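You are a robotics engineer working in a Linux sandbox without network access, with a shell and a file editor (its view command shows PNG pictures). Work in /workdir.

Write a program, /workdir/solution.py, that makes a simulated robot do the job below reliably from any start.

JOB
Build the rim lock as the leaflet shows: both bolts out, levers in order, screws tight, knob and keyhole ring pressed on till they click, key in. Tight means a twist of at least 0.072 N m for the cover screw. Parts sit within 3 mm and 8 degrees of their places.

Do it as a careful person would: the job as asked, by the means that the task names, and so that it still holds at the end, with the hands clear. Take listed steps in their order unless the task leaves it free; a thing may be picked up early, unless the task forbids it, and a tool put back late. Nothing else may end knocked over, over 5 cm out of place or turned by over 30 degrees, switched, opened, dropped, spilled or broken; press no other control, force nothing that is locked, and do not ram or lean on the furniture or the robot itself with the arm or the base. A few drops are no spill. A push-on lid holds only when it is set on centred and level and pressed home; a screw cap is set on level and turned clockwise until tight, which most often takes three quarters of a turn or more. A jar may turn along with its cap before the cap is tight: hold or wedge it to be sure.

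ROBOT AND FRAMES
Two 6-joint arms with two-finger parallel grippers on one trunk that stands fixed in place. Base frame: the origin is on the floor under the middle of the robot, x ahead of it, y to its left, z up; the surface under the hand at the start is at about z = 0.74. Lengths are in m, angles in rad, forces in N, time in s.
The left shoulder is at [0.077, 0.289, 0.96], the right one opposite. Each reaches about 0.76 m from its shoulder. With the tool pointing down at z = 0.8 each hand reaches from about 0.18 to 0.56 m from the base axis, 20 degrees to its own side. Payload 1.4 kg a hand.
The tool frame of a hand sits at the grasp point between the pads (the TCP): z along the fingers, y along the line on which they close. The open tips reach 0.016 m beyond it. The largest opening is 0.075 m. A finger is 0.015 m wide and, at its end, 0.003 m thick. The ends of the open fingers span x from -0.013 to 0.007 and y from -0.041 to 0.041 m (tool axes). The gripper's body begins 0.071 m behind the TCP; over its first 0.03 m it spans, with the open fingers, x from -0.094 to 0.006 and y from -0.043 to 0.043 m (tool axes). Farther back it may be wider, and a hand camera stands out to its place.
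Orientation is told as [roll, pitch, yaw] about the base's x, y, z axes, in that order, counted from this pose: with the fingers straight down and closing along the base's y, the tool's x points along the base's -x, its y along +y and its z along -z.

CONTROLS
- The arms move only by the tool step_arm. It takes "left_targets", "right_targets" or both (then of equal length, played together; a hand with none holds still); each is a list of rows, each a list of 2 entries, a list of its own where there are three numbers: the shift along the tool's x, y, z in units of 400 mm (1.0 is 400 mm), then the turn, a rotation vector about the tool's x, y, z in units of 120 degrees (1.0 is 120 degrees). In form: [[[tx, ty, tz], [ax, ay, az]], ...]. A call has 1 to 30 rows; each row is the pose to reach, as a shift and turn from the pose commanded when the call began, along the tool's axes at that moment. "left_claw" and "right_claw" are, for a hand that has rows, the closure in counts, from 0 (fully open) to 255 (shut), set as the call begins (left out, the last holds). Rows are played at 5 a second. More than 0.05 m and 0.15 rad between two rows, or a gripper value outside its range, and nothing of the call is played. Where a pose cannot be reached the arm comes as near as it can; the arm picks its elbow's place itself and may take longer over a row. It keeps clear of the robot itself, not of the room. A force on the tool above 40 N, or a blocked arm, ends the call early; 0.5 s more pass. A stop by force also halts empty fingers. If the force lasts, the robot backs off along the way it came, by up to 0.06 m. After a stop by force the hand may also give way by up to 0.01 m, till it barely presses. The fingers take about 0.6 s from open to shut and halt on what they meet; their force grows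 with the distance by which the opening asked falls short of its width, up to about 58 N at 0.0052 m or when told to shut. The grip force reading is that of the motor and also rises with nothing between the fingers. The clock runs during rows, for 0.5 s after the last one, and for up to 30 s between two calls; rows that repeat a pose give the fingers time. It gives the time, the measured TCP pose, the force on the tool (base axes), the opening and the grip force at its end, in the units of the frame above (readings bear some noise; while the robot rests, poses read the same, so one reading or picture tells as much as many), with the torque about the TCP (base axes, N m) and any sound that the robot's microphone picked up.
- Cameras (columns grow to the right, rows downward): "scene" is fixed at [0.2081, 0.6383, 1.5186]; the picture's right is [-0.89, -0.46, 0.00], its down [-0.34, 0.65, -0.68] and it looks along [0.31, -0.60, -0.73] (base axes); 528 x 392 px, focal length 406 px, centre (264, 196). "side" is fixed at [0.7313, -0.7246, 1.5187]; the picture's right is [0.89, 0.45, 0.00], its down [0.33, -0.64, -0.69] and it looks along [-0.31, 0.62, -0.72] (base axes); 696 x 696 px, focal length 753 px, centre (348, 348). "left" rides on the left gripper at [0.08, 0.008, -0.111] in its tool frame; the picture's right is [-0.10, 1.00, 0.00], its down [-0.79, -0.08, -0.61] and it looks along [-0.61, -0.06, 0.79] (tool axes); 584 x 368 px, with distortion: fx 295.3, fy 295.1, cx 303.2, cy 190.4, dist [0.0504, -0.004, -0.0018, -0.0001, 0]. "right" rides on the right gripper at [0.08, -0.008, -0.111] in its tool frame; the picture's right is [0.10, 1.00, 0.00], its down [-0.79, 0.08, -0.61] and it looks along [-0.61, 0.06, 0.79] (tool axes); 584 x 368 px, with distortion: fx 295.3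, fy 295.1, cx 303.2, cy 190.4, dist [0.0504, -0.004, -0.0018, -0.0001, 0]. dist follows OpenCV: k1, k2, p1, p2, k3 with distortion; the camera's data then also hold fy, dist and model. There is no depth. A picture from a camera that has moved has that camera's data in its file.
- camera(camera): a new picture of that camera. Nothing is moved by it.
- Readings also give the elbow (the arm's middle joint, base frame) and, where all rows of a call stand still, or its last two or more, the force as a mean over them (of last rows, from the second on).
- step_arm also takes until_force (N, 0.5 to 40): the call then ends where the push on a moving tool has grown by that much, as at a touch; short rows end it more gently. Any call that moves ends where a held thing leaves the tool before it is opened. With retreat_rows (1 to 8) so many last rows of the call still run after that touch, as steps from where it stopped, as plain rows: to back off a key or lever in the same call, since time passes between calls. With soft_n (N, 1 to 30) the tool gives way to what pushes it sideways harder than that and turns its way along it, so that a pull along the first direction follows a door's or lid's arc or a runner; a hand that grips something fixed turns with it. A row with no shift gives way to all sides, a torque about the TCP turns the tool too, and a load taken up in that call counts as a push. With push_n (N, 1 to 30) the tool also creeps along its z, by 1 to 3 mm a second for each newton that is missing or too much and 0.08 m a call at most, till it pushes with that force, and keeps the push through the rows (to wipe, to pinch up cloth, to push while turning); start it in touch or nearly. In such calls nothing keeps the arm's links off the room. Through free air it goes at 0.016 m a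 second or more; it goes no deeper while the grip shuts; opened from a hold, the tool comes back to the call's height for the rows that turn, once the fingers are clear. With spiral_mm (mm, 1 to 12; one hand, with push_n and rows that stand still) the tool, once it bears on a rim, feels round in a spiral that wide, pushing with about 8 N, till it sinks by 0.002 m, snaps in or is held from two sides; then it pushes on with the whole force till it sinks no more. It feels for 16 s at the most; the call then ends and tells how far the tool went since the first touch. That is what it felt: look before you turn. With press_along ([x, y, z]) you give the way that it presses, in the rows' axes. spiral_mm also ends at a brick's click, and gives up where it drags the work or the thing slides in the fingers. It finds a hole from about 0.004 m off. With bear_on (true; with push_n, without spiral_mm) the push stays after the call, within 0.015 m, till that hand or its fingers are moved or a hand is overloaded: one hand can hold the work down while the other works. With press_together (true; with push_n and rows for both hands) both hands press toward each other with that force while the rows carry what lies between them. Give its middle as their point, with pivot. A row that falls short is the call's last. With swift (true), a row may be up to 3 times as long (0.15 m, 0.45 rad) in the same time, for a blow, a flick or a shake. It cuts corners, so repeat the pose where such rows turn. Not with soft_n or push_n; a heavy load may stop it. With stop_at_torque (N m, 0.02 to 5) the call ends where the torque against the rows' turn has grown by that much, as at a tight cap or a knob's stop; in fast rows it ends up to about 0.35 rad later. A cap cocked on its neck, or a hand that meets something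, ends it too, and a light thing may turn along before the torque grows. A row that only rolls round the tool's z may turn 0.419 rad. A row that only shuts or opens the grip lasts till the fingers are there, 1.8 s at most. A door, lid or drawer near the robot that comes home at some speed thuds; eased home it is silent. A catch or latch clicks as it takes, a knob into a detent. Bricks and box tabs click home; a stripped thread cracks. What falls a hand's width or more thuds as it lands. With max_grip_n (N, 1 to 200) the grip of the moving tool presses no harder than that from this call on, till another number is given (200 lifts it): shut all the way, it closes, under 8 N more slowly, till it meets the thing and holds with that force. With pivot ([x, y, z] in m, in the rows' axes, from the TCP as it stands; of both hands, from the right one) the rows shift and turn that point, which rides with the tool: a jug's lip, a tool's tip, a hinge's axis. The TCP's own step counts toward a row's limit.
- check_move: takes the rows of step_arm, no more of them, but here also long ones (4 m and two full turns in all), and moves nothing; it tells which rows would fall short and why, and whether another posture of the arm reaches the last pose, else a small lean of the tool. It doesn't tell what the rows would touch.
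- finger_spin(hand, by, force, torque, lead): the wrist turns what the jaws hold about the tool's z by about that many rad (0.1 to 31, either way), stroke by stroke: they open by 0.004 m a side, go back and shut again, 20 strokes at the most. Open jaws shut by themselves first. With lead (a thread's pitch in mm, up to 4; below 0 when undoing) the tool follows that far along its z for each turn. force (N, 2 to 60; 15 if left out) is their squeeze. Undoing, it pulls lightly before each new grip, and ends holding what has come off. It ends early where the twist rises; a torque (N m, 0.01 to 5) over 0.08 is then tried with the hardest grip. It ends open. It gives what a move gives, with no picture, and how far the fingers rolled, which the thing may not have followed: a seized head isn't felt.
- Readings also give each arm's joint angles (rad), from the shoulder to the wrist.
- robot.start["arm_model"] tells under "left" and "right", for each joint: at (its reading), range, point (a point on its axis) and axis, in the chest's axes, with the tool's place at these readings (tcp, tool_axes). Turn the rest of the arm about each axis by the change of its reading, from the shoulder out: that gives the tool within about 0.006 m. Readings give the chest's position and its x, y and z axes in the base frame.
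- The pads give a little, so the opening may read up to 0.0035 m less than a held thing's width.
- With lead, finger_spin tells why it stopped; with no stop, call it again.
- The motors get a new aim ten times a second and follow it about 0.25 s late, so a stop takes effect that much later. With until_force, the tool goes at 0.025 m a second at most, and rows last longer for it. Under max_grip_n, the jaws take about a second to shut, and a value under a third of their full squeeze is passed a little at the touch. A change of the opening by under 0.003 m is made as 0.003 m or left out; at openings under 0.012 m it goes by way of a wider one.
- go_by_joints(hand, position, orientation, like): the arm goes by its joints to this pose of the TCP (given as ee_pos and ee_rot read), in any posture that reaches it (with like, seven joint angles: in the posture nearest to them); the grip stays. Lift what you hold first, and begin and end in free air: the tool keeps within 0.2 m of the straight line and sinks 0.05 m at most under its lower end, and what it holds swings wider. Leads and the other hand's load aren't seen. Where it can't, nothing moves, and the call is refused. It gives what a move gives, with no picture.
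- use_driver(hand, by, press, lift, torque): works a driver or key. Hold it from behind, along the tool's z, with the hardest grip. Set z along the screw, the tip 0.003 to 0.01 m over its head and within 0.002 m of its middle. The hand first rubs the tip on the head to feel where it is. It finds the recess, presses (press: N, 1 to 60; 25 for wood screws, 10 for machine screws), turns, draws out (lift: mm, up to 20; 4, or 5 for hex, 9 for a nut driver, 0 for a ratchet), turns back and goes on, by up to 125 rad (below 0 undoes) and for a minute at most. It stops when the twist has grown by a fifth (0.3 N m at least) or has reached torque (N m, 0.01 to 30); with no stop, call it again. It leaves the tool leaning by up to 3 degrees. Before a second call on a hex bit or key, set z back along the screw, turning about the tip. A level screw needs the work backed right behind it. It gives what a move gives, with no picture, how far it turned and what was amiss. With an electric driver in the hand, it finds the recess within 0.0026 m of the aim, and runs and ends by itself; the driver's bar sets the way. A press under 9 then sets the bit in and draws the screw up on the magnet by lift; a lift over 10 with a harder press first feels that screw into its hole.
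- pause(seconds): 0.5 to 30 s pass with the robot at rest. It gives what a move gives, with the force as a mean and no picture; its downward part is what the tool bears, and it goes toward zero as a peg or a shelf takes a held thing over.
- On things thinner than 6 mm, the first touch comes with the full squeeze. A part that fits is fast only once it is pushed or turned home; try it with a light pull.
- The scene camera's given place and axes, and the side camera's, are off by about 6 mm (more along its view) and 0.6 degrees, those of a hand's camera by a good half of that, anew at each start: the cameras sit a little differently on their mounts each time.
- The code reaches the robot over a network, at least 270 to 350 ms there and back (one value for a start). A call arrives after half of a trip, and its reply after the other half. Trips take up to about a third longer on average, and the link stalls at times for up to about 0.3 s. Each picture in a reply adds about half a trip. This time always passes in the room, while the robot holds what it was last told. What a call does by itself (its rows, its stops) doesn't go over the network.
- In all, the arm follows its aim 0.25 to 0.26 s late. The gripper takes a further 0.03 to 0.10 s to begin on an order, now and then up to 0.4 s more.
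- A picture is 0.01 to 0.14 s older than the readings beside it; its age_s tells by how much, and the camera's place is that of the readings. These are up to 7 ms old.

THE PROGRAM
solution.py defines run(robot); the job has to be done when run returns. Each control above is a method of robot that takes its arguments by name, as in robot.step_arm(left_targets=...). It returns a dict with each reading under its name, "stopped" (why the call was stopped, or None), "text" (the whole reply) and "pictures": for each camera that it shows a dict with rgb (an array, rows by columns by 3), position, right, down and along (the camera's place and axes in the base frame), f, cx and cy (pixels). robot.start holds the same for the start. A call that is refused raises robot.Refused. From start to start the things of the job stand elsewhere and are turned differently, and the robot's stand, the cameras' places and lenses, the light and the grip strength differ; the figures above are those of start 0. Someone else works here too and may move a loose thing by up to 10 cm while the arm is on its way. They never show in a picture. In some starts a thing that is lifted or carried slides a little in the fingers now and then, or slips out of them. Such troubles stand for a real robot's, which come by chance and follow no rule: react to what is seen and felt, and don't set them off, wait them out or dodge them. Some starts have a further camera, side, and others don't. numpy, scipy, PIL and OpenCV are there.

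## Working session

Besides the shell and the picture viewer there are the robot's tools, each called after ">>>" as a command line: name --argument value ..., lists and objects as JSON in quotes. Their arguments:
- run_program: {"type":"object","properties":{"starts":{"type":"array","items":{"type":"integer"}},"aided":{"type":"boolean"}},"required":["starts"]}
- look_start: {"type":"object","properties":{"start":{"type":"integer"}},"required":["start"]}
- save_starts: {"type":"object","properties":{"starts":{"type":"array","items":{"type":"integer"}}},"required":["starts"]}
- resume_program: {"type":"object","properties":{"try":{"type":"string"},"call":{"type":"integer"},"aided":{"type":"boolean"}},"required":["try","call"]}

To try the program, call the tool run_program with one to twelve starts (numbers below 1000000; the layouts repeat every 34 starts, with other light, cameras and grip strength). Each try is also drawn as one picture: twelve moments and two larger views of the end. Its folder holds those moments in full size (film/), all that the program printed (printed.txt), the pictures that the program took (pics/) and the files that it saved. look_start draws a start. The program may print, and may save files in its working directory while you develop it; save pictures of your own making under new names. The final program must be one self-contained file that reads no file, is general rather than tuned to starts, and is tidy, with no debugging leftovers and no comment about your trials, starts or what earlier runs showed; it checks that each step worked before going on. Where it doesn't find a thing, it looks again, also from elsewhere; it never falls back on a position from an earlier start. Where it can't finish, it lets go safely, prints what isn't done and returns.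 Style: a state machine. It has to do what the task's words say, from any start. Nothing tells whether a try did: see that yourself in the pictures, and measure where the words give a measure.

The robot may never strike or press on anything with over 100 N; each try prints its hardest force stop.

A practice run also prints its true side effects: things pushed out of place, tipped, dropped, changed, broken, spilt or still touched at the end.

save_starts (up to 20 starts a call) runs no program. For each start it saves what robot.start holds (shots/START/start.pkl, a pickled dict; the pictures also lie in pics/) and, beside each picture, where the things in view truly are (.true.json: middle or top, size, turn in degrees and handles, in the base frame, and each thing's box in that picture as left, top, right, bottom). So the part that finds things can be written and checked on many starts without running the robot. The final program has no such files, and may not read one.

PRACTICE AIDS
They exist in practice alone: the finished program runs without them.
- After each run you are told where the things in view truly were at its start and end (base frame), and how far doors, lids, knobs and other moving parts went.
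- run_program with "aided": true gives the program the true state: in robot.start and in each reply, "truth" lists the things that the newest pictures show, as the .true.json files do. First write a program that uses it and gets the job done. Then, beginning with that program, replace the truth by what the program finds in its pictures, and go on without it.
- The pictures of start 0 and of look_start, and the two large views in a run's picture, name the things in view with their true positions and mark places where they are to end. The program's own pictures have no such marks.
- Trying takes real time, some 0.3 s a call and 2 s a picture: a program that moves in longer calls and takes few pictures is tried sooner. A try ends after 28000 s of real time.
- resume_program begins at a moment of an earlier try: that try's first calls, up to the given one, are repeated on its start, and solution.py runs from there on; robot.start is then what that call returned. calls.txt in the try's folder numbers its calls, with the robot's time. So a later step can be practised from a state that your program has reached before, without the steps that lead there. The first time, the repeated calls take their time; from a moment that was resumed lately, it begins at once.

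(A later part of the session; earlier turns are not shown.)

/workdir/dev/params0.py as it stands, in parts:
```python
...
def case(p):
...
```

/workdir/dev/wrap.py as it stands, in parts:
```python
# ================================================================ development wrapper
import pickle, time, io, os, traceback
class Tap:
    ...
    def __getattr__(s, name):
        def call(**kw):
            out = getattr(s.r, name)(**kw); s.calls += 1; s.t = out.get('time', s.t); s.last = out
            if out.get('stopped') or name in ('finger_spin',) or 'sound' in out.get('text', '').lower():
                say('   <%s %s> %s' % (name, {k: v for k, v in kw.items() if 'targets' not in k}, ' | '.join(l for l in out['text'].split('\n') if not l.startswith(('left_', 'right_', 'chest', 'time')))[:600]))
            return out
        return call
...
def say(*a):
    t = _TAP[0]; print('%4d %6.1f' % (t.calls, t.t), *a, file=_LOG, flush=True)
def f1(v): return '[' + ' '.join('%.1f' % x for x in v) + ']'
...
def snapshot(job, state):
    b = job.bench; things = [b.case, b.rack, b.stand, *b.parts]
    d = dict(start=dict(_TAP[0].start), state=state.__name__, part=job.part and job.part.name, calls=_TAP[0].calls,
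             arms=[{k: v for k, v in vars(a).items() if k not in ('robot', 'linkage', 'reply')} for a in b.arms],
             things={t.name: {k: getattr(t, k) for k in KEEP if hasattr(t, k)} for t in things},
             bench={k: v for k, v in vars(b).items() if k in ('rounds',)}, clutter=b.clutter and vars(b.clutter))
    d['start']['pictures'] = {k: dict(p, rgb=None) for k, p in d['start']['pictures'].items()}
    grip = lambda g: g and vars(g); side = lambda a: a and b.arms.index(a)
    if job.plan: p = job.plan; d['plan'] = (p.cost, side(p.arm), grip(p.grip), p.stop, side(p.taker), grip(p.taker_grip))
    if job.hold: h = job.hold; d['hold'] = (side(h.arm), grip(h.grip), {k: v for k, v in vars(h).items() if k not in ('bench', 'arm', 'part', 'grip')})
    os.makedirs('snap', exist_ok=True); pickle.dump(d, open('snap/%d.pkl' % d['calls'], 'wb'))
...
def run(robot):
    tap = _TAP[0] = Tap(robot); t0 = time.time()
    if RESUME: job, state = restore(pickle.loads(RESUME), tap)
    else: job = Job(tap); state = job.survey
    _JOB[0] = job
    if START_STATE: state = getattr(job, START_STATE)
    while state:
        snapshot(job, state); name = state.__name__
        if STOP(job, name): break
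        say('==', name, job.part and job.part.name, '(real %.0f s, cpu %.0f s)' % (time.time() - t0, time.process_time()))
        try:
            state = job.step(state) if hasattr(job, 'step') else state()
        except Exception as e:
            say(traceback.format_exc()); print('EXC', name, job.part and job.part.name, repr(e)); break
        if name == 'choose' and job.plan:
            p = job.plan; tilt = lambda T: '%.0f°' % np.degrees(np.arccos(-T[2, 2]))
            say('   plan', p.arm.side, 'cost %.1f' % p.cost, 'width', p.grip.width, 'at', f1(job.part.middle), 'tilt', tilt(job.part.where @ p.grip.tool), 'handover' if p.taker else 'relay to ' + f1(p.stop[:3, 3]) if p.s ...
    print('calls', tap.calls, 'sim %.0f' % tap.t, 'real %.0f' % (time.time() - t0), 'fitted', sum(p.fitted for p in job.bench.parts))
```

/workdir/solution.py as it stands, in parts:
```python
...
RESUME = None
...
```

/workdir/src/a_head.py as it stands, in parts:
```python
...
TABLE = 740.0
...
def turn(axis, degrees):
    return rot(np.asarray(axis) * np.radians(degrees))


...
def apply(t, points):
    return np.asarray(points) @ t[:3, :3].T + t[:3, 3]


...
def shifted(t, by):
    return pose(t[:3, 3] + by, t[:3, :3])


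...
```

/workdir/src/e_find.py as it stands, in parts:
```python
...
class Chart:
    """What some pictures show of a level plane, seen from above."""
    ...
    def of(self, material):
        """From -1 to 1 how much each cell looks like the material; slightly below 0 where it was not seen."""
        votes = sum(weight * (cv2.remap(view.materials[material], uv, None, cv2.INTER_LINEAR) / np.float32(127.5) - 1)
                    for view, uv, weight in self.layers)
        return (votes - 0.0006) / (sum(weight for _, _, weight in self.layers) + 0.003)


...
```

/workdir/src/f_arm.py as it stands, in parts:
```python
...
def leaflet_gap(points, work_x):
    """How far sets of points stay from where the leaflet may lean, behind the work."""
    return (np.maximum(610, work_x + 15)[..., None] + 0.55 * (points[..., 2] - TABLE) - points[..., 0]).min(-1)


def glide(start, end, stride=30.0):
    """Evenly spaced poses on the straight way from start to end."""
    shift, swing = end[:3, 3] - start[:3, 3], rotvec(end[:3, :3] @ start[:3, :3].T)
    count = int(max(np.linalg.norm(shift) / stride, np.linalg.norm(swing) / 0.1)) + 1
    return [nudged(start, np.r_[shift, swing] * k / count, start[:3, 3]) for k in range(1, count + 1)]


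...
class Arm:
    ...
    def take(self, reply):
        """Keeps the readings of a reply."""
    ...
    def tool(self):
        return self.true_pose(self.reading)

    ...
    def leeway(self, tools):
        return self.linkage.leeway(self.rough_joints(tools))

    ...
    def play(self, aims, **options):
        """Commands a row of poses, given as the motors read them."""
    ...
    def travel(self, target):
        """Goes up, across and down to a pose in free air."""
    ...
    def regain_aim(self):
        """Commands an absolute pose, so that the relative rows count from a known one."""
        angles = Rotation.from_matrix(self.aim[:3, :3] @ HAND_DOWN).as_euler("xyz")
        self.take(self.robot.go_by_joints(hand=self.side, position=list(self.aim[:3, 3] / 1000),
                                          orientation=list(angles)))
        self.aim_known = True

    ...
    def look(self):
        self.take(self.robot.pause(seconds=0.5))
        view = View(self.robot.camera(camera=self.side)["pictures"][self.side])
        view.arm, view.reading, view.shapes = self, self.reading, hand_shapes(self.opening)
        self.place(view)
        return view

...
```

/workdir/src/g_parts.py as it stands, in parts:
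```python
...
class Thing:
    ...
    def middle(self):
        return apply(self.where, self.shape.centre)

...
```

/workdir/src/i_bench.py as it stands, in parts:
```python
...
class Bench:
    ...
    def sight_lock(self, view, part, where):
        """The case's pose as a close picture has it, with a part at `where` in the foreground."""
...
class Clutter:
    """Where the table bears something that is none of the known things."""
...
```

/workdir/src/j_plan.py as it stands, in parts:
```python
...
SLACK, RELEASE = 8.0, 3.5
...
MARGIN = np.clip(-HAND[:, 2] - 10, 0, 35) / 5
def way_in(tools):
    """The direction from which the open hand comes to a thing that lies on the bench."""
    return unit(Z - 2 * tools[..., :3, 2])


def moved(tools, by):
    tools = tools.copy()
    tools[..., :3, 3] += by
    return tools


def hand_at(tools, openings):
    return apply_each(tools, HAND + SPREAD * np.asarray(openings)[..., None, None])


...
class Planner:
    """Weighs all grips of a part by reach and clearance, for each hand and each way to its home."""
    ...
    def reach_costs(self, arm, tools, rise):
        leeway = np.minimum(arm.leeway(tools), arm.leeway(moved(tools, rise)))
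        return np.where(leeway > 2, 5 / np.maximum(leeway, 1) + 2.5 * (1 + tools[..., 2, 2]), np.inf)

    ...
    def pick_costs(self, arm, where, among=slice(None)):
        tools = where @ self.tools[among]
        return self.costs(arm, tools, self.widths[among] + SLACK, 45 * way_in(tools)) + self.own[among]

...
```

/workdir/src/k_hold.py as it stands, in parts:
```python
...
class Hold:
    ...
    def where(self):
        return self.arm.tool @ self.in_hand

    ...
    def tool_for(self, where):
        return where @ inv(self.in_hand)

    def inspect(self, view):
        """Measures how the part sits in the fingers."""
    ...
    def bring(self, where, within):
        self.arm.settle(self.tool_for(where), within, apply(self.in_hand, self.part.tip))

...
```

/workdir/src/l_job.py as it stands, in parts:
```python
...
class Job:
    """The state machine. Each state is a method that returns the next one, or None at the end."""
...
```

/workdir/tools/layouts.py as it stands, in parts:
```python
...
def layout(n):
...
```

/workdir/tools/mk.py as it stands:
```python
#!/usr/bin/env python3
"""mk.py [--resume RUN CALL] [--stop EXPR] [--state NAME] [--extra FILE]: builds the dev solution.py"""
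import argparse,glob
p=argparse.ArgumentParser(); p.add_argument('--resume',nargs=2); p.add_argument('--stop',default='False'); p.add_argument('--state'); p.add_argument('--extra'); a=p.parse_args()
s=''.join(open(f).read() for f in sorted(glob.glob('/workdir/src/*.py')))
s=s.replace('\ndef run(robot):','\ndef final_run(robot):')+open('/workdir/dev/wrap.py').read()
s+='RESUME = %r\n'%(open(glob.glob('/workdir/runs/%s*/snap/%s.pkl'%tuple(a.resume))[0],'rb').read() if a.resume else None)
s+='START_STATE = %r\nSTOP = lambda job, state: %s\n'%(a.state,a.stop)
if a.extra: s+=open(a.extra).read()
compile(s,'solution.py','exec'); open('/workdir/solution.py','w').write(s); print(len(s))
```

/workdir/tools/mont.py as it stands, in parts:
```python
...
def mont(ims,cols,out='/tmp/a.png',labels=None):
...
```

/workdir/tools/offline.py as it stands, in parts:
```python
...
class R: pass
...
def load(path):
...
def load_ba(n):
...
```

```bash
cd /workdir; ls runs/013_start2/snap; cat > dev/x1.py <<'E'
def experiment(self):
    hold, part, bench = self.hold, self.part, self.bench
    arm, home = hold.arm, bench.case.where @ part.home
    arm.travel(hold.tool_for(shifted(home, Z * (part.entry + 18))))
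    view = arm.look(); hold.inspect(view); home = bench.sight_lock(view, part, hold.where) @ part.home
    hold.bring(shifted(home, Z * (part.entry + 10)), 1.0)
    tip = apply(hold.in_hand, part.tip)
    pos = lambda: apply(hold.where, part.tip) - apply(home, part.tip)
    say(arm.reply['text'])
    for name, rows in (('updown', [(0,0,7),(0,0,7),(0,0,3),(0,0,0)]), ('loop', [(0,0,7),(3,3,7),(0,0,6),(0,0,3),(0,0,0)]), ('slow', [(0,0,7),(3,3,7),(0,0,6),(0,0,5),(0,0,4),(0,0,3),(0,0,2),(0,0,1),(0,0,0)]),
                       ('ring', [(3,3,3),(-2.5,-2.5,-2.5),(2,2,2),(-1.5,-1.5,-1.5),(1,1,1),(-.5,-.5,-.5),(0,0,0)])):
        base = arm.aim; P = []
        for k in range(8):
            arm.play([shifted(base, r) for r in rows]); P.append(pos())
        P = np.array(P); say(name, 'mean', f1(P.mean(0)), 'sd', np.round(P.std(0), 2))
    base = arm.aim
    rng = np.random.default_rng(0)
    for trial in range(6):
        off = np.r_[turn(Z, trial * 137)[:2, 0] * 2.0, 0]
        hold.bring(shifted(home, off + Z * (part.entry + 2)), 0.8); t0 = _TAP[0].t
        down = arm.tool[:3, :3].T @ -Z
        arm.take(arm.robot.step_arm(**{arm.side + '_targets': [[[0,0,0],[0,0,0]]] * 3}, push_n=3, spiral_mm=4, press_along=list(down)))
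        say('SPIRAL', f1(off), 'ended', f1(pos()), '%.1f s' % (_TAP[0].t - t0), ' | '.join(l for l in arm.reply['text'].split('\n') if not l.startswith(('left_j', 'left_e','right_', 'chest', 'time'))))
        arm.aim = arm.reading
        arm.play(glide(arm.aim, shifted(arm.aim, Z * (part.entry + 12 - pos()[2])), 5))
        arm.regain_aim()
        view = arm.look(); hold.inspect(view); home = bench.sight_lock(view, part, hold.where) @ part.home
Job.experiment = experiment
E
tools/mk.py --resume 013_start2 145 --state experiment --extra dev/x1.py
```

```text
0.pkl
102.pkl
126.pkl
128.pkl
145.pkl
85.pkl
4780734
```

>>> resume_program --try "013_start2" --call 145

```text
start 2: the program ran to its end; ended at 561 s after 102 calls; force stops 0; side effects: rim lever red is still touched; picture: runs/014_start2/film.png
truly, at the start (base frame, m): brass deadbolt middle [0.266, -0.032, 0.749], turned 1.0 degrees; red lock lever middle [0.514, 0.075, 0.755], turned -91.0 degrees; yellow lock lever middle [0.34, 0.077, 0.755], turned -91.0 degrees; green lock lever middle [0.572, 0.075, 0.755], turned -91.0 degrees; blue lock lever middle [0.456, 0.076, 0.755], turned -91.0 degrees; white lock lever middle [0.398, 0.076, 0.755], turned -91.0 degrees; bevelled brass bolt middle [0.397, -0.353, 0.748], turned -175.0 degrees; latch spring middle [0.252, -0.124, 0.746], turned -26.0 degrees; brass follower middle [0.265, -0.324, 0.749], turned -168.0 degrees; black lock cover middle [0.551, -0.23, 0.761], turned -91.0 degrees; square spindle middle [0.509, 0.216, 0.771], turned -93.0 degrees; brass knob rose middle [0.654, 0.21, 0.744], turned -20.0 degrees; long bit key middle [0.389, 0.185, 0.743], turned 100.0 degrees; cover screw middle [0.587, 0.18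, 0.744], turned -48.0 degrees; cover screw middle [0.227, 0.064, 0.743], turned 3.0 degrees; white china knob middle [0.34, 0.34, 0.764], turned -140.0 degrees
truly, at the end (base frame, m): brass deadbolt middle [0.403, -0.069, 0.761], turned -90.0 degrees; red lock lever middle [0.402, -0.089, 0.779], turned -91.0 degrees; yellow lock lever middle [0.34, 0.077, 0.755], turned -91.0 degrees; green lock lever middle [0.572, 0.075, 0.755], turned -91.0 degrees; blue lock lever middle [0.456, 0.076, 0.755], turned -91.0 degrees; white lock lever middle [0.398, 0.076, 0.755], turned -91.0 degrees; bevelled brass bolt middle [0.397, -0.353, 0.748], turned -175.0 degrees; latch spring middle [0.252, -0.124, 0.746], turned -26.0 degrees; brass follower middle [0.265, -0.324, 0.749], turned -168.0 degrees; black lock cover middle [0.551, -0.23, 0.761], turned -91.0 degrees; square spindle middle [0.509, 0.216, 0.771], turned -93.0 degrees; brass knob rose middle [0.654, 0.21, 0.744], turned -20.0 degrees; long bit key middle [0.389, 0.185, 0.743], turned 100.0 degrees; white china knob middle [0.34, 0.34, 0.764], turned -140.0 degrees; brass keyhole ring middle [0.246, -0.208, 0.744], turned -36.0 degrees; rim lock body middle [0.415, -0.1, 0.762], turned -90.0 degrees
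calls 247 sim 560 real 485 fitted 1
```

```bash
cd /workdir; grep -v "nudge\|settled" runs/014_start2/log.txt | cut -c1-900; head -3 runs/014_start2/calls.txt
```

```text
 145    0.0 == experiment red lever (real 0 s, cpu 2 s)
 148  333.6    track v[0] LEVER score 0.49 moved [0.1 0.2 0.2][-0.3 0.0 0.3]
 148  333.6    track v[0] CASE score 0.43 moved [0.5 0.8 -0.6][0.1 -0.0 0.1]
 151  337.4 time: 337.4
left_ee_pos: [0.4025, -0.0831, 0.804]
left_ee_rot: [0.03, -0.318, -1.604]
left_wrist_force: [-4.5, 3.3, -0.3]
left_ft_torque: [-0.02, 0.0, 0.03]
left_opening: 0.0266
left_finger_force: 50.5
left_joint angles: [0.834, 0.981, 0.0, 1.07, 0.838, 1.374, -0.738]
left_elbow: [0.2208, 0.1228, 1.1068]
right_ee_pos: [0.2294, -0.3975, 0.9617]
right_ee_rot: [0.012, 0.007, -0.434]
right_wrist_force: [-0.1, -0.3, 0.0]
right_ft_torque: [-0.05, 0.02, 0.02]
right_opening: 0.0751
right_finger_force: 0.0
right_joint angles: [-0.515, -0.115, 0.0, 2.009, 1.257, 1.559, -0.079]
right_elbow: [0.051, -0.2948, 1.2223]
left joints allow a turn about the tool's z of: [1.222, -2.793]
chest position: [-0.0002, 0.0001, 0.96]
chest axes: [[1.0, 0.0, 0.0], [0.0, 1.0, 0.0], [0.0, 0.0, 1.0]]
 159  350.4 updown mean [0.6 -0.9 27.4] sd [0.33 0.53 1.02]
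 167  365.1 loop mean [1.3 -0.1 27.0] sd [0.3  0.31 0.6 ]
 175  386.2 slow mean [1.5 0.7 26.4] sd [0.22 0.23 0.58]
 183  404.0 ring mean [0.9 0.9 24.7] sd [0.22 0.43 0.7 ]
 193  432.2 SPIRAL [2.0 0.0 0.0] ended [4.2 -3.2 16.3] 19.0 s left_wrist_force: [-2.6, 1.5, 4.1] | left_mean force: [0.05, 0.17, 4.1] | left_ft_torque: [0.08, 0.0, -0.01] | left_opening: 0.0266 | left_finger_force: 51.3 | left joints allow a turn about the tool's z of: [1.222, -2.793] | the left tool went since the first touch: [-0.0006, 0.0001, 0.0006]
 197  436.0    track v[1] LEVER score 0.53 moved [-0.1 0.0 0.1][0.2 -0.3 -0.2]
 197  436.0    track v[1] CASE score 0.43 moved [-0.8 -0.7 -0.4][0.0 0.1 -0.2]
 207  464.9 SPIRAL [-1.5 1.4 0.0] ended [-0.3 -1.3 -0.9] 19.0 s left_wrist_force: [-0.4, 0.2, 4.3] | left_mean force: [-0.65, 0.54, 4.08] | left_ft_torque: [0.01, 0.12, -0.01] | left_opening: 0.0266 | left_finger_force: 50.4 | left joints allow a turn about the tool's z of: [1.222, -2.793] | the left tool went since the first touch: [0.0001, -0.0002, -0.0002]
 211  469.3    track v[2] LEVER score 0.51 moved [-0.0 0.0 -0.4][1.7 -0.2 -0.0]
 211  469.3    track v[2] CASE score 0.43 moved [-0.8 -0.4 -0.5][0.0 0.1 -0.2]
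 215  491.3 SPIRAL [0.1 -2.0 0.0] ended [1.7 -5.3 16.8] 18.2 s left_wrist_force: [0.3, 0.9, 2.9] | left_mean force: [0.01, 0.14, 4.16] | left_ft_torque: [0.06, 0.0, -0.01] | left_opening: 0.0266 | left_finger_force: 51.2 | left joints allow a turn about the tool's z of: [1.222, -2.793] | the left tool went since the first touch: [-0.0007, 0.0, 0.0005]
 219  495.1    track v[3] LEVER score 0.52 moved [0.0 0.0 0.1][0.3 0.1 0.2]
 219  495.1    track v[3] CASE score 0.44 moved [-0.4 -0.3 -0.1][0.1 0.1 -0.0]
 224  518.8    <step_arm {'push_n': 3, 'spiral_mm': 4, 'press_along': [np.float64(0.2902284471115167), np.float64(0.006443303623078579), np.float64(0.9569356991593837)]}> left joints allow a turn about the tool's z of: [1.222, -2.793] | the left tool went since the first touch: [-0.0057, 0.0013, -0.0149] | stopped in row 3 (left hand): it sank and bears again, or is held from two sides; the commanded pose is now the measured one
 224  518.8 SPIRAL [1.3 1.6 0.0] ended [-0.7 -0.8 0.7] 18.9 s left_wrist_force: [0.3, -1.2, -0.2] | left_mean force: [-0.34, 0.58, 4.03] | left_ft_torque: [0.03, 0.02, -0.01] | left_opening: 0.0266 | left_finger_force: 50.9 | left joints allow a turn about the tool's z of: [1.222, -2.793] | the left tool went since the first touch: [-0.0057, 0.0013, -0.0149] | stopped in row 3 (left hand): it sank and bears again, or is held from two sides; the commanded pose is now the measured one
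 228  523.1    track v[4] LEVER score 0.53 moved [0.0 0.2 0.0][-0.3 -0.1 0.1]
 228  523.1    track v[4] CASE score 0.43 moved [-0.8 -0.9 -0.1][-0.0 0.0 -0.2]
 232  531.7    <step_arm {'push_n': 3, 'spiral_mm': 4, 'press_along': [np.float64(0.28616839401808314), np.float64(0.008997542818047051), np.float64(0.95813709587321)]}> left joints allow a turn about the tool's z of: [1.222, -2.793] | the left tool went since the first touch: [0.0001, 0.0006, -0.0146] | stopped in row 3 (left hand): it sank and bears again, or is held from two sides; the commanded pose is now the measured one
 232  531.7 SPIRAL [-2.0 -0.3 0.0] ended [-1.3 -1.1 -0.8] 4.8 s left_wrist_force: [-0.8, 0.3, 0.9] | left_mean force: [-1.76, 2.35, 2.38] | left_ft_torque: [0.01, 0.03, 0.0] | left_opening: 0.0266 | left_finger_force: 51.0 | left joints allow a turn about the tool's z of: [1.222, -2.793] | the left tool went since the first touch: [0.0001, 0.0006, -0.0146] | stopped in row 3 (left hand): it sank and bears again, or is held from two sides; the commanded pose is now the measured one
 236  536.0    track v[5] LEVER score 0.50 moved [0.0 -0.0 0.1][-0.3 -0.0 -0.0]
 236  536.0    track v[5] CASE score 0.44 moved [-1.3 -1.3 -0.2][0.0 -0.0 -0.2]
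 243  556.3    <step_arm {'push_n': 3, 'spiral_mm': 4, 'press_along': [np.float64(0.2813078449728134), np.float64(0.007842479340455805), np.float64(0.9595855312970003)]}> left joints allow a turn about the tool's z of: [1.222, -2.793] | the left tool went since the first touch: [-0.0033, 0.0044, -0.013] | stopped in row 3 (left hand): it sank and bears again, or is held from two sides; the commanded pose is now the measured one
 243  556.3 SPIRAL [1.6 -1.1 0.0] ended [0.8 -0.2 5.3] 13.4 s left_wrist_force: [-1.0, 0.2, 0.0] | left_mean force: [0.28, -0.23, 3.73] | left_ft_torque: [-0.04, 0.0, -0.03] | left_opening: 0.0266 | left_finger_force: 50.9 | left joints allow a turn about the tool's z of: [1.222, -2.793] | the left tool went since the first touch: [-0.0033, 0.0044, -0.013] | stopped in row 3 (left hand): it sank and bears again, or is held from two sides; the commanded pose is now the measured one
 247  560.4    track v[6] LEVER score 0.46 moved [-0.0 -0.3 1.1][-3.1 -0.0 -0.1]
 247  560.4    track v[6] CASE score 0.45 moved [-0.5 -0.4 -0.3][-0.0 -0.0 -0.0]
1 1.4 s step_arm
2 2.4 s go_by_joints
3 6.4 s step_arm
```

```bash
cd /workdir; python3 - <<'E'
s=open('dev/wrap.py').read()
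a=s.index("            if out.get('stopped')"); b=s.index("            return out")
s=s[:a]+'''            odd = [l for l in out.get('text', '').split('\\n') if l and not l.startswith(('left_', 'right_', 'chest', 'time', 'left joints allow', 'right joints allow'))]
            if odd and name != 'camera': say('   <%s %s> %s' % (name, {k: v for k, v in kw.items() if 'targets' not in k and k != 'press_along'}, ' | '.join(odd)[:500]), {k: out[k] for k in out if 'sound' in k})
'''+s[b:]
s=s.replace("    d['start']['pictures'] = {k: dict(p, rgb=None)","    if d['clutter']: d['clutter'] = dict(d['clutter'], distances=np.minimum(d['clutter']['distances'], 99).astype(np.uint8))\n    d['start']['pictures'] = {k: dict(p, rgb=None)")
s=s.replace("pickle.loads(RESUME)","pickle.loads(zlib.decompress(RESUME))").replace("import pickle,","import zlib, pickle,")
open('dev/wrap.py','w').write(s)
s=open('tools/mk.py').read()
s=s.replace("(open(glob.glob('/workdir/runs/%s*/snap/%s.pkl'%tuple(a.resume))[0],'rb').read() if","(__import__('zlib').compress(open('/workdir/runs/%s/snap/%s.pkl'%tuple(a.resume),'rb').read()) if")
open('tools/mk.py','w').write(s)
E
ls runs/013_start4/snap; tools/mk.py --resume 013_start4 109
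```

```text
0.pkl
109.pkl
151.pkl
85.pkl
1430646
```

>>> resume_program --try "013_start4" --call 109

```text
start 4: the program ran to its end; ended at 384 s after 74 calls; force stops 0; side effects: none; picture: runs/015_start4/film.png
truly, at the start (base frame, m): brass deadbolt middle [0.574, -0.011, 0.749], turned 84.0 degrees; red lock lever middle [0.442, 0.097, 0.755], turned -92.0 degrees; yellow lock lever middle [0.269, 0.102, 0.755], turned -92.0 degrees; green lock lever middle [0.5, 0.095, 0.755], turned -92.0 degrees; blue lock lever middle [0.385, 0.099, 0.755], turned -92.0 degrees; white lock lever middle [0.327, 0.1, 0.755], turned -92.0 degrees; bevelled brass bolt middle [0.222, -0.039, 0.748], turned 136.0 degrees; latch spring middle [0.23, -0.291, 0.746], turned 86.0 degrees; brass follower middle [0.208, -0.134, 0.749], turned -178.0 degrees; black lock cover middle [0.343, -0.276, 0.755], turned 111.0 degrees; square spindle middle [0.427, 0.24, 0.771], turned -84.0 degrees; brass knob rose middle [0.617, 0.341, 0.744], turned -118.0 degrees; long bit key middle [0.47, 0.454, 0.743], turned 141.0 degrees; cover screw middle [0.244, 0.209, 0.744], turned -162.0 degrees; cover screw middle [0.471, -0.031, 0.743], turned 163.0 degrees; white china knob middle [0.24, 0.311, 0.764], turned -13.0 degrees
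truly, at the end (base frame, m): brass deadbolt middle [0.239, 0.028, 0.752], turned 130.0 degrees; red lock lever middle [0.442, 0.097, 0.755], turned -92.0 degrees; yellow lock lever middle [0.269, 0.102, 0.755], turned -92.0 degrees; green lock lever middle [0.5, 0.095, 0.755], turned -92.0 degrees; blue lock lever middle [0.385, 0.099, 0.755], turned -92.0 degrees; white lock lever middle [0.327, 0.1, 0.755], turned -92.0 degrees; bevelled brass bolt middle [0.222, -0.039, 0.748], turned 136.0 degrees; latch spring middle [0.23, -0.291, 0.746], turned 86.0 degrees; brass follower middle [0.208, -0.134, 0.749], turned -178.0 degrees; black lock cover middle [0.343, -0.276, 0.755], turned 111.0 degrees; square spindle middle [0.427, 0.24, 0.771], turned -84.0 degrees; brass knob rose middle [0.617, 0.341, 0.744], turned -118.0 degrees; long bit key middle [0.47, 0.454, 0.743], turned 141.0 degrees; cover screw middle [0.244, 0.209, 0.744], turned -162.0 degrees; cover screw middle [0.471, -0.031, 0.743], turned 163.0 degrees; white china knob middle [0.24, 0.311, 0.764], turned -13.0 degrees
  r = _umath_linalg.det(a, signature=signature)
EXC pick deadbolt LinAlgError('SVD did not converge')
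calls 183 sim 384 real 90 fitted 0
```

```bash
cd /workdir; grep -v "nudge" runs/015_start4/log.txt | cut -c1-520 | awk '{k=substr($0,14,200); if(k!=p) print; p=k}' | head -30
```

```text
 109    0.0 == set_down deadbolt (real 0 s, cpu 2 s)
 113  278.6    track v[0] DEADBOLT score 0.67 moved [0.2 0.1 0.1][-1.0 1.0 0.0]
 114  280.4    <step_arm {}> right hand out of reach, approached as far as the arm can: row 2 (row 2: the arm would meet the robot's body; short by 0.013 m and 0.0 rad) {}
 115  281.4    <step_arm {}> right hand out of reach, approached as far as the arm can: row 1 (row 1: the arm would meet the robot's body; short by 0.004 m and 0.0 rad) {}
 116  282.4    <step_arm {}> right hand out of reach, approached as far as the arm can: row 1 (row 1: the arm would meet the robot's body; short by 0.005 m and 0.0 rad) {}
 117  283.4    <step_arm {}> right hand out of reach, approached as far as the arm can: row 1 (row 1: the arm would meet the robot's body; short by 0.004 m and 0.0 rad) {}
 118  284.5    <step_arm {}> right hand out of reach, approached as far as the arm can: row 1 (row 1: the arm would meet the robot's body; short by 0.005 m and 0.0 rad) {}
 120  286.5    <step_arm {}> right hand out of reach, approached as far as the arm can: row 1 (row 1: the arm would meet the robot's body; short by 0.004 m and 0.0 rad) {}
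 122  288.6    <step_arm {}> right hand out of reach, approached as far as the arm can: row 1 (row 1: the arm would meet the robot's body; short by 0.005 m and 0.0 rad) {}
 122  288.6     settled [-2.2 -5.2 20.1][-1.8 1.4 -0.2]
 123  289.8    <step_arm {}> right hand out of reach, approached as far as the arm can: row 2 (row 2: the arm would meet the robot's body; short by 0.006 m and 0.017 rad) {}
 148  315.9     opening right 47.1 -> 47.4 tool went [1.5 3.1 4.1]
 149  321.5    <step_arm {}> right hand out of reach, approached as far as the arm can: row 24 (row 24: joint 4 at its end (1 is at the shoulder); short by 0.009 m and 0.017 rad) {}
 151  322.8    lying v[1] DEADBOLT score 0.22 moved [2.4 4.3 0.3][-0.0 0.0 1.6]
 151  322.8 == choose deadbolt (real 47 s, cpu 2 s)
 151  322.8    plan left cost 0.6 width 36.1 at [228.9 22.2 749.8] tilt 0° direct
 151  322.8 == pick deadbolt (real 47 s, cpu 2 s)
 152  324.5    <step_arm {}> right hand out of reach, approached as far as the arm can: row 1 (row 1: joint 4 at its end (1 is at the shoulder); short by 0.035 m and 0.087 rad) {}
 153  326.3     opening left 50.1 -> 50.0 tool went [-0.0 -0.6 0.1]
 154  332.1    <step_arm {}> left hand out of reach, approached as far as the arm can: row 25 (row 25: the arm would meet the other arm; short by 0.005 m and 0.035 rad) {}
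 155  333.1    <step_arm {}> left hand out of reach, approached as far as the arm can: row 1 (row 1: the arm would meet the other arm; short by 0.011 m and 0.052 rad) {}
 157  334.4    lying v[2] DEADBOLT score 0.28 moved [1.7 -5.1 0.3][-0.0 -0.0 2.2]
 158  336.6     opening left 44.1 -> 44.0 tool went [0.6 -0.3 0.2]
 160  339.9    <step_arm {}> left hand out of reach, approached as far as the arm can: row 5 (row 5: the arm would meet the other arm; short by 0.007 m and 0.017 rad) {}
 162  348.2    <step_arm {}> left hand out of reach, approached as far as the arm can: row 17 (row 17: the arm would meet the other arm; short by 0.006 m and 0.017 rad) {}
 163  349.2    <step_arm {}> left hand out of reach, approached as far as the arm can: row 1 (row 1: the arm would meet the other arm; short by 0.004 m and 0.017 rad) {}
 164  350.2    <step_arm {}> left hand out of reach, approached as far as the arm can: row 1 (row 1: the arm would meet the other arm; short by 0.005 m and 0.017 rad) {}
 166  352.3    <step_arm {}> left hand out of reach, approached as far as the arm can: row 1 (row 1: the arm would meet the other arm; short by 0.006 m and 0.017 rad) {}
 167  353.4    <step_arm {}> left hand out of reach, approached as far as the arm can: row 1 (row 1: the arm would meet the other arm; short by 0.005 m and 0.017 rad) {}
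 171  358.1    <step_arm {}> left hand out of reach, approached as far as the arm can: row 3 (row 3: the arm would meet the other arm; short by 0.007 m and 0.017 rad) {}
```

```bash
cd /workdir; cat > tools/snap.py <<'E'
from layouts import *
def load_snap(run,call):
    d=pickle.load(open(f'/workdir/runs/{run}/snap/{call}.pkl','rb')); r=R(); r.start=d['start']; job=Job(r); b=job.bench
    for a,v in zip(b.arms,d['arms']): vars(a).update(v)
    for t in [b.case,b.rack,b.stand,*b.parts]: vars(t).update(d['things'][t.name])
    if d['clutter']: b.clutter=Clutter.__new__(Clutter); vars(b.clutter).update(d['clutter'])
    job.d=d; return job
def why(B,p):
    P=Planner(B,p)
    for arm in B.arms:
        T=p.where@P.tools; rise=45*way_in(T); ok=np.isfinite(P.own); n0=ok.sum(); l0=arm.leeway(T); l1=arm.leeway(moved(T,rise))
        ok0=ok&(l0>2); ok&=np.isfinite(P.reach_costs(arm,T,rise)); pts=hand_at(T,P.widths+SLACK)
        ok2=ok&((pts[...,2]-MARGIN).min(1)>TABLE-.5); ok3=ok2&(leaflet_gap(pts,T[:,0,3])>0); c=P.pick_costs(arm,p.where)
        print(' ',p.name,p.middle.round(),arm.side,'own',n0,'reach',ok0.sum(),ok.sum(),'table',ok2.sum(),'leaflet',ok3.sum(),'free',np.isfinite(c).sum(),'home',np.isfinite(P.home[arm]).sum(),'best leeway %.1f'%np.where(np.isfinite(P.own),l0,-9).max())
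E
export OMP_NUM_THREADS=1; python3 - <<'E'
import sys; sys.path.insert(0,'/workdir/tools')
from snap import *
J=load_snap('013_start0',85); B=J.bench
for t in [B.case,B.rack,B.stand,*B.parts]: print(t.name, None if t.where is None else t.middle.round(1), end='; ')
print(); why(B,B.parts[0])
ims=[]
for n in (0,2,3,4):
    B=load_snap(f'013_start{n}',85).bench; ims.append((np.minimum(B.clutter.distances,20)*12).astype(np.uint8)[::-1,::-1])
mont(ims,2)
for n,names in {1:['green lever','first screw','second screw'],5:['green lever','spring'],11:['green lever'],17:['spring'],23:['rose'],21:['knob'],26:['deadbolt'],20:['key'],10:['first screw','second screw']}.items():
    B=layout(n); print(n)
    for k in names: why(B,B.named[k])
E
```

```text
case [ 465.9 -152.5  757.6]; lever rack [440.5  40.7 747.1]; spindle stand [661.9 189.9 748.9]; deadbolt [ 624.2 -118.1  749.3]; red lever [498.5  38.8 755.5]; yellow lever [324.5  45.8 755.5]; green lever [556.4  36.3 755.4]; blue lever [440.4  41.  755.5]; white lever [382.6  43.4 755.6]; latch [ 292.8 -220.1  747.9]; follower [ 331.4 -429.4  749. ]; spring [ 380.6 -345.   746.4]; cover [ 510.5 -393.7  760.8]; first screw [ 345.7 -137.   744.3]; second screw [284.5 323.3 745.2]; spindle [668.2 170.6 770.9]; rose [630.3 356.6 743.9]; keyhole ring [ 323.4 -360.7  744.6]; knob [520.9 354.9 764.2]; key [509.5 258.7 743.5]; 
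  deadbolt [ 624. -118.  749.] right own 86 reach 6 6 table 4 leaflet 0 free 0 home 26 best leeway 27.2
  deadbolt [ 624. -118.  749.] left own 86 reach 0 0 table 0 leaflet 0 free 0 home 8 best leeway -9.0Traceback (most recent call last):
  File "<stdin>", line 8, in <module>
  File "/workdir/tools/snap.py", line 3, in load_snap
    d=pickle.load(open(f'/workdir/runs/{run}/snap/{call}.pkl','rb')); r=R(); r.start=d['start']; job=Job(r); b=job.bench
                  ~~~~^^^^^^^^^^^^^^^^^^^^^^^^^^^^^^^^^^^^^^^^^^^^^
FileNotFoundError: [Errno 2] No such file or directory: '/workdir/runs/013_start3/snap/85.pkl'
```

View /tmp/a.png

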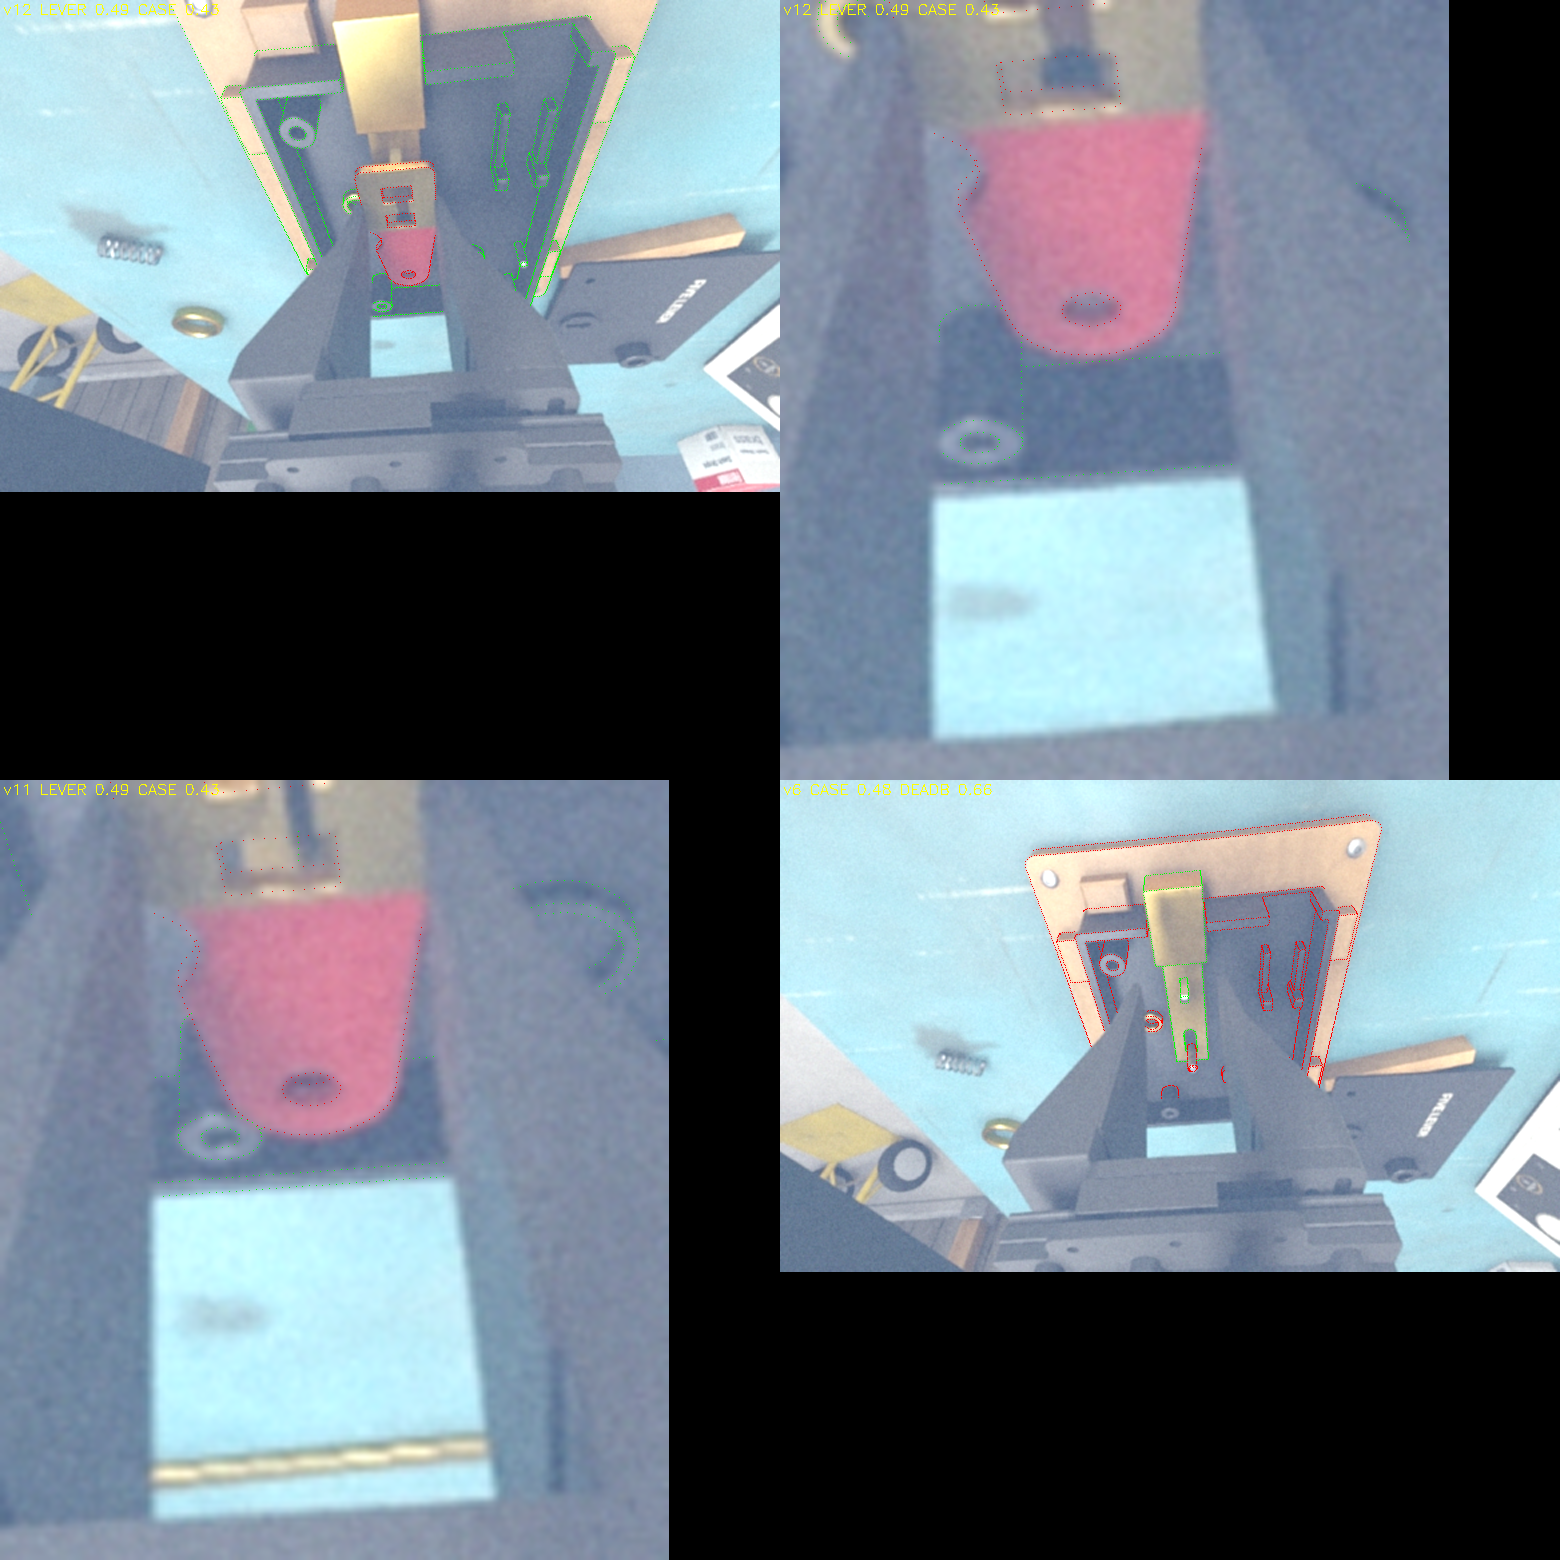

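```bash
cd /workdir; export OMP_NUM_THREADS=1; python3 - <<'E'
import sys; sys.path.insert(0,'/workdir/tools')
from snap import *
ims=[]
for n in (0,12,15,22):
    A,V,P,S=load_ba(n)
    known=[(p.shape,p.where) for p in P.values() if p.where is not None]
    ch=Chart(V,TABLE+2,known); t=ch.of('table')
    rgb=sum(w[...,None]*cv2.remap(v.rgb,uv,None,cv2.INTER_LINEAR) for v,uv,w in ch.layers)/(sum(w for _,_,w in ch.layers)[...,None]+1e-6)
    a=rgb.astype(np.uint8); b=np.dstack([((t+1)*127).astype(np.uint8)]*3)
    for im in (a,b):
        for x in range(200,830,100): im[int((x-ch.low[0])/2),::6]=(255,0,0)
        ims.append(np.ascontiguousarray(im[::-1,::-1]))
mont(ims,2)
E
```

```text
(no output)
```

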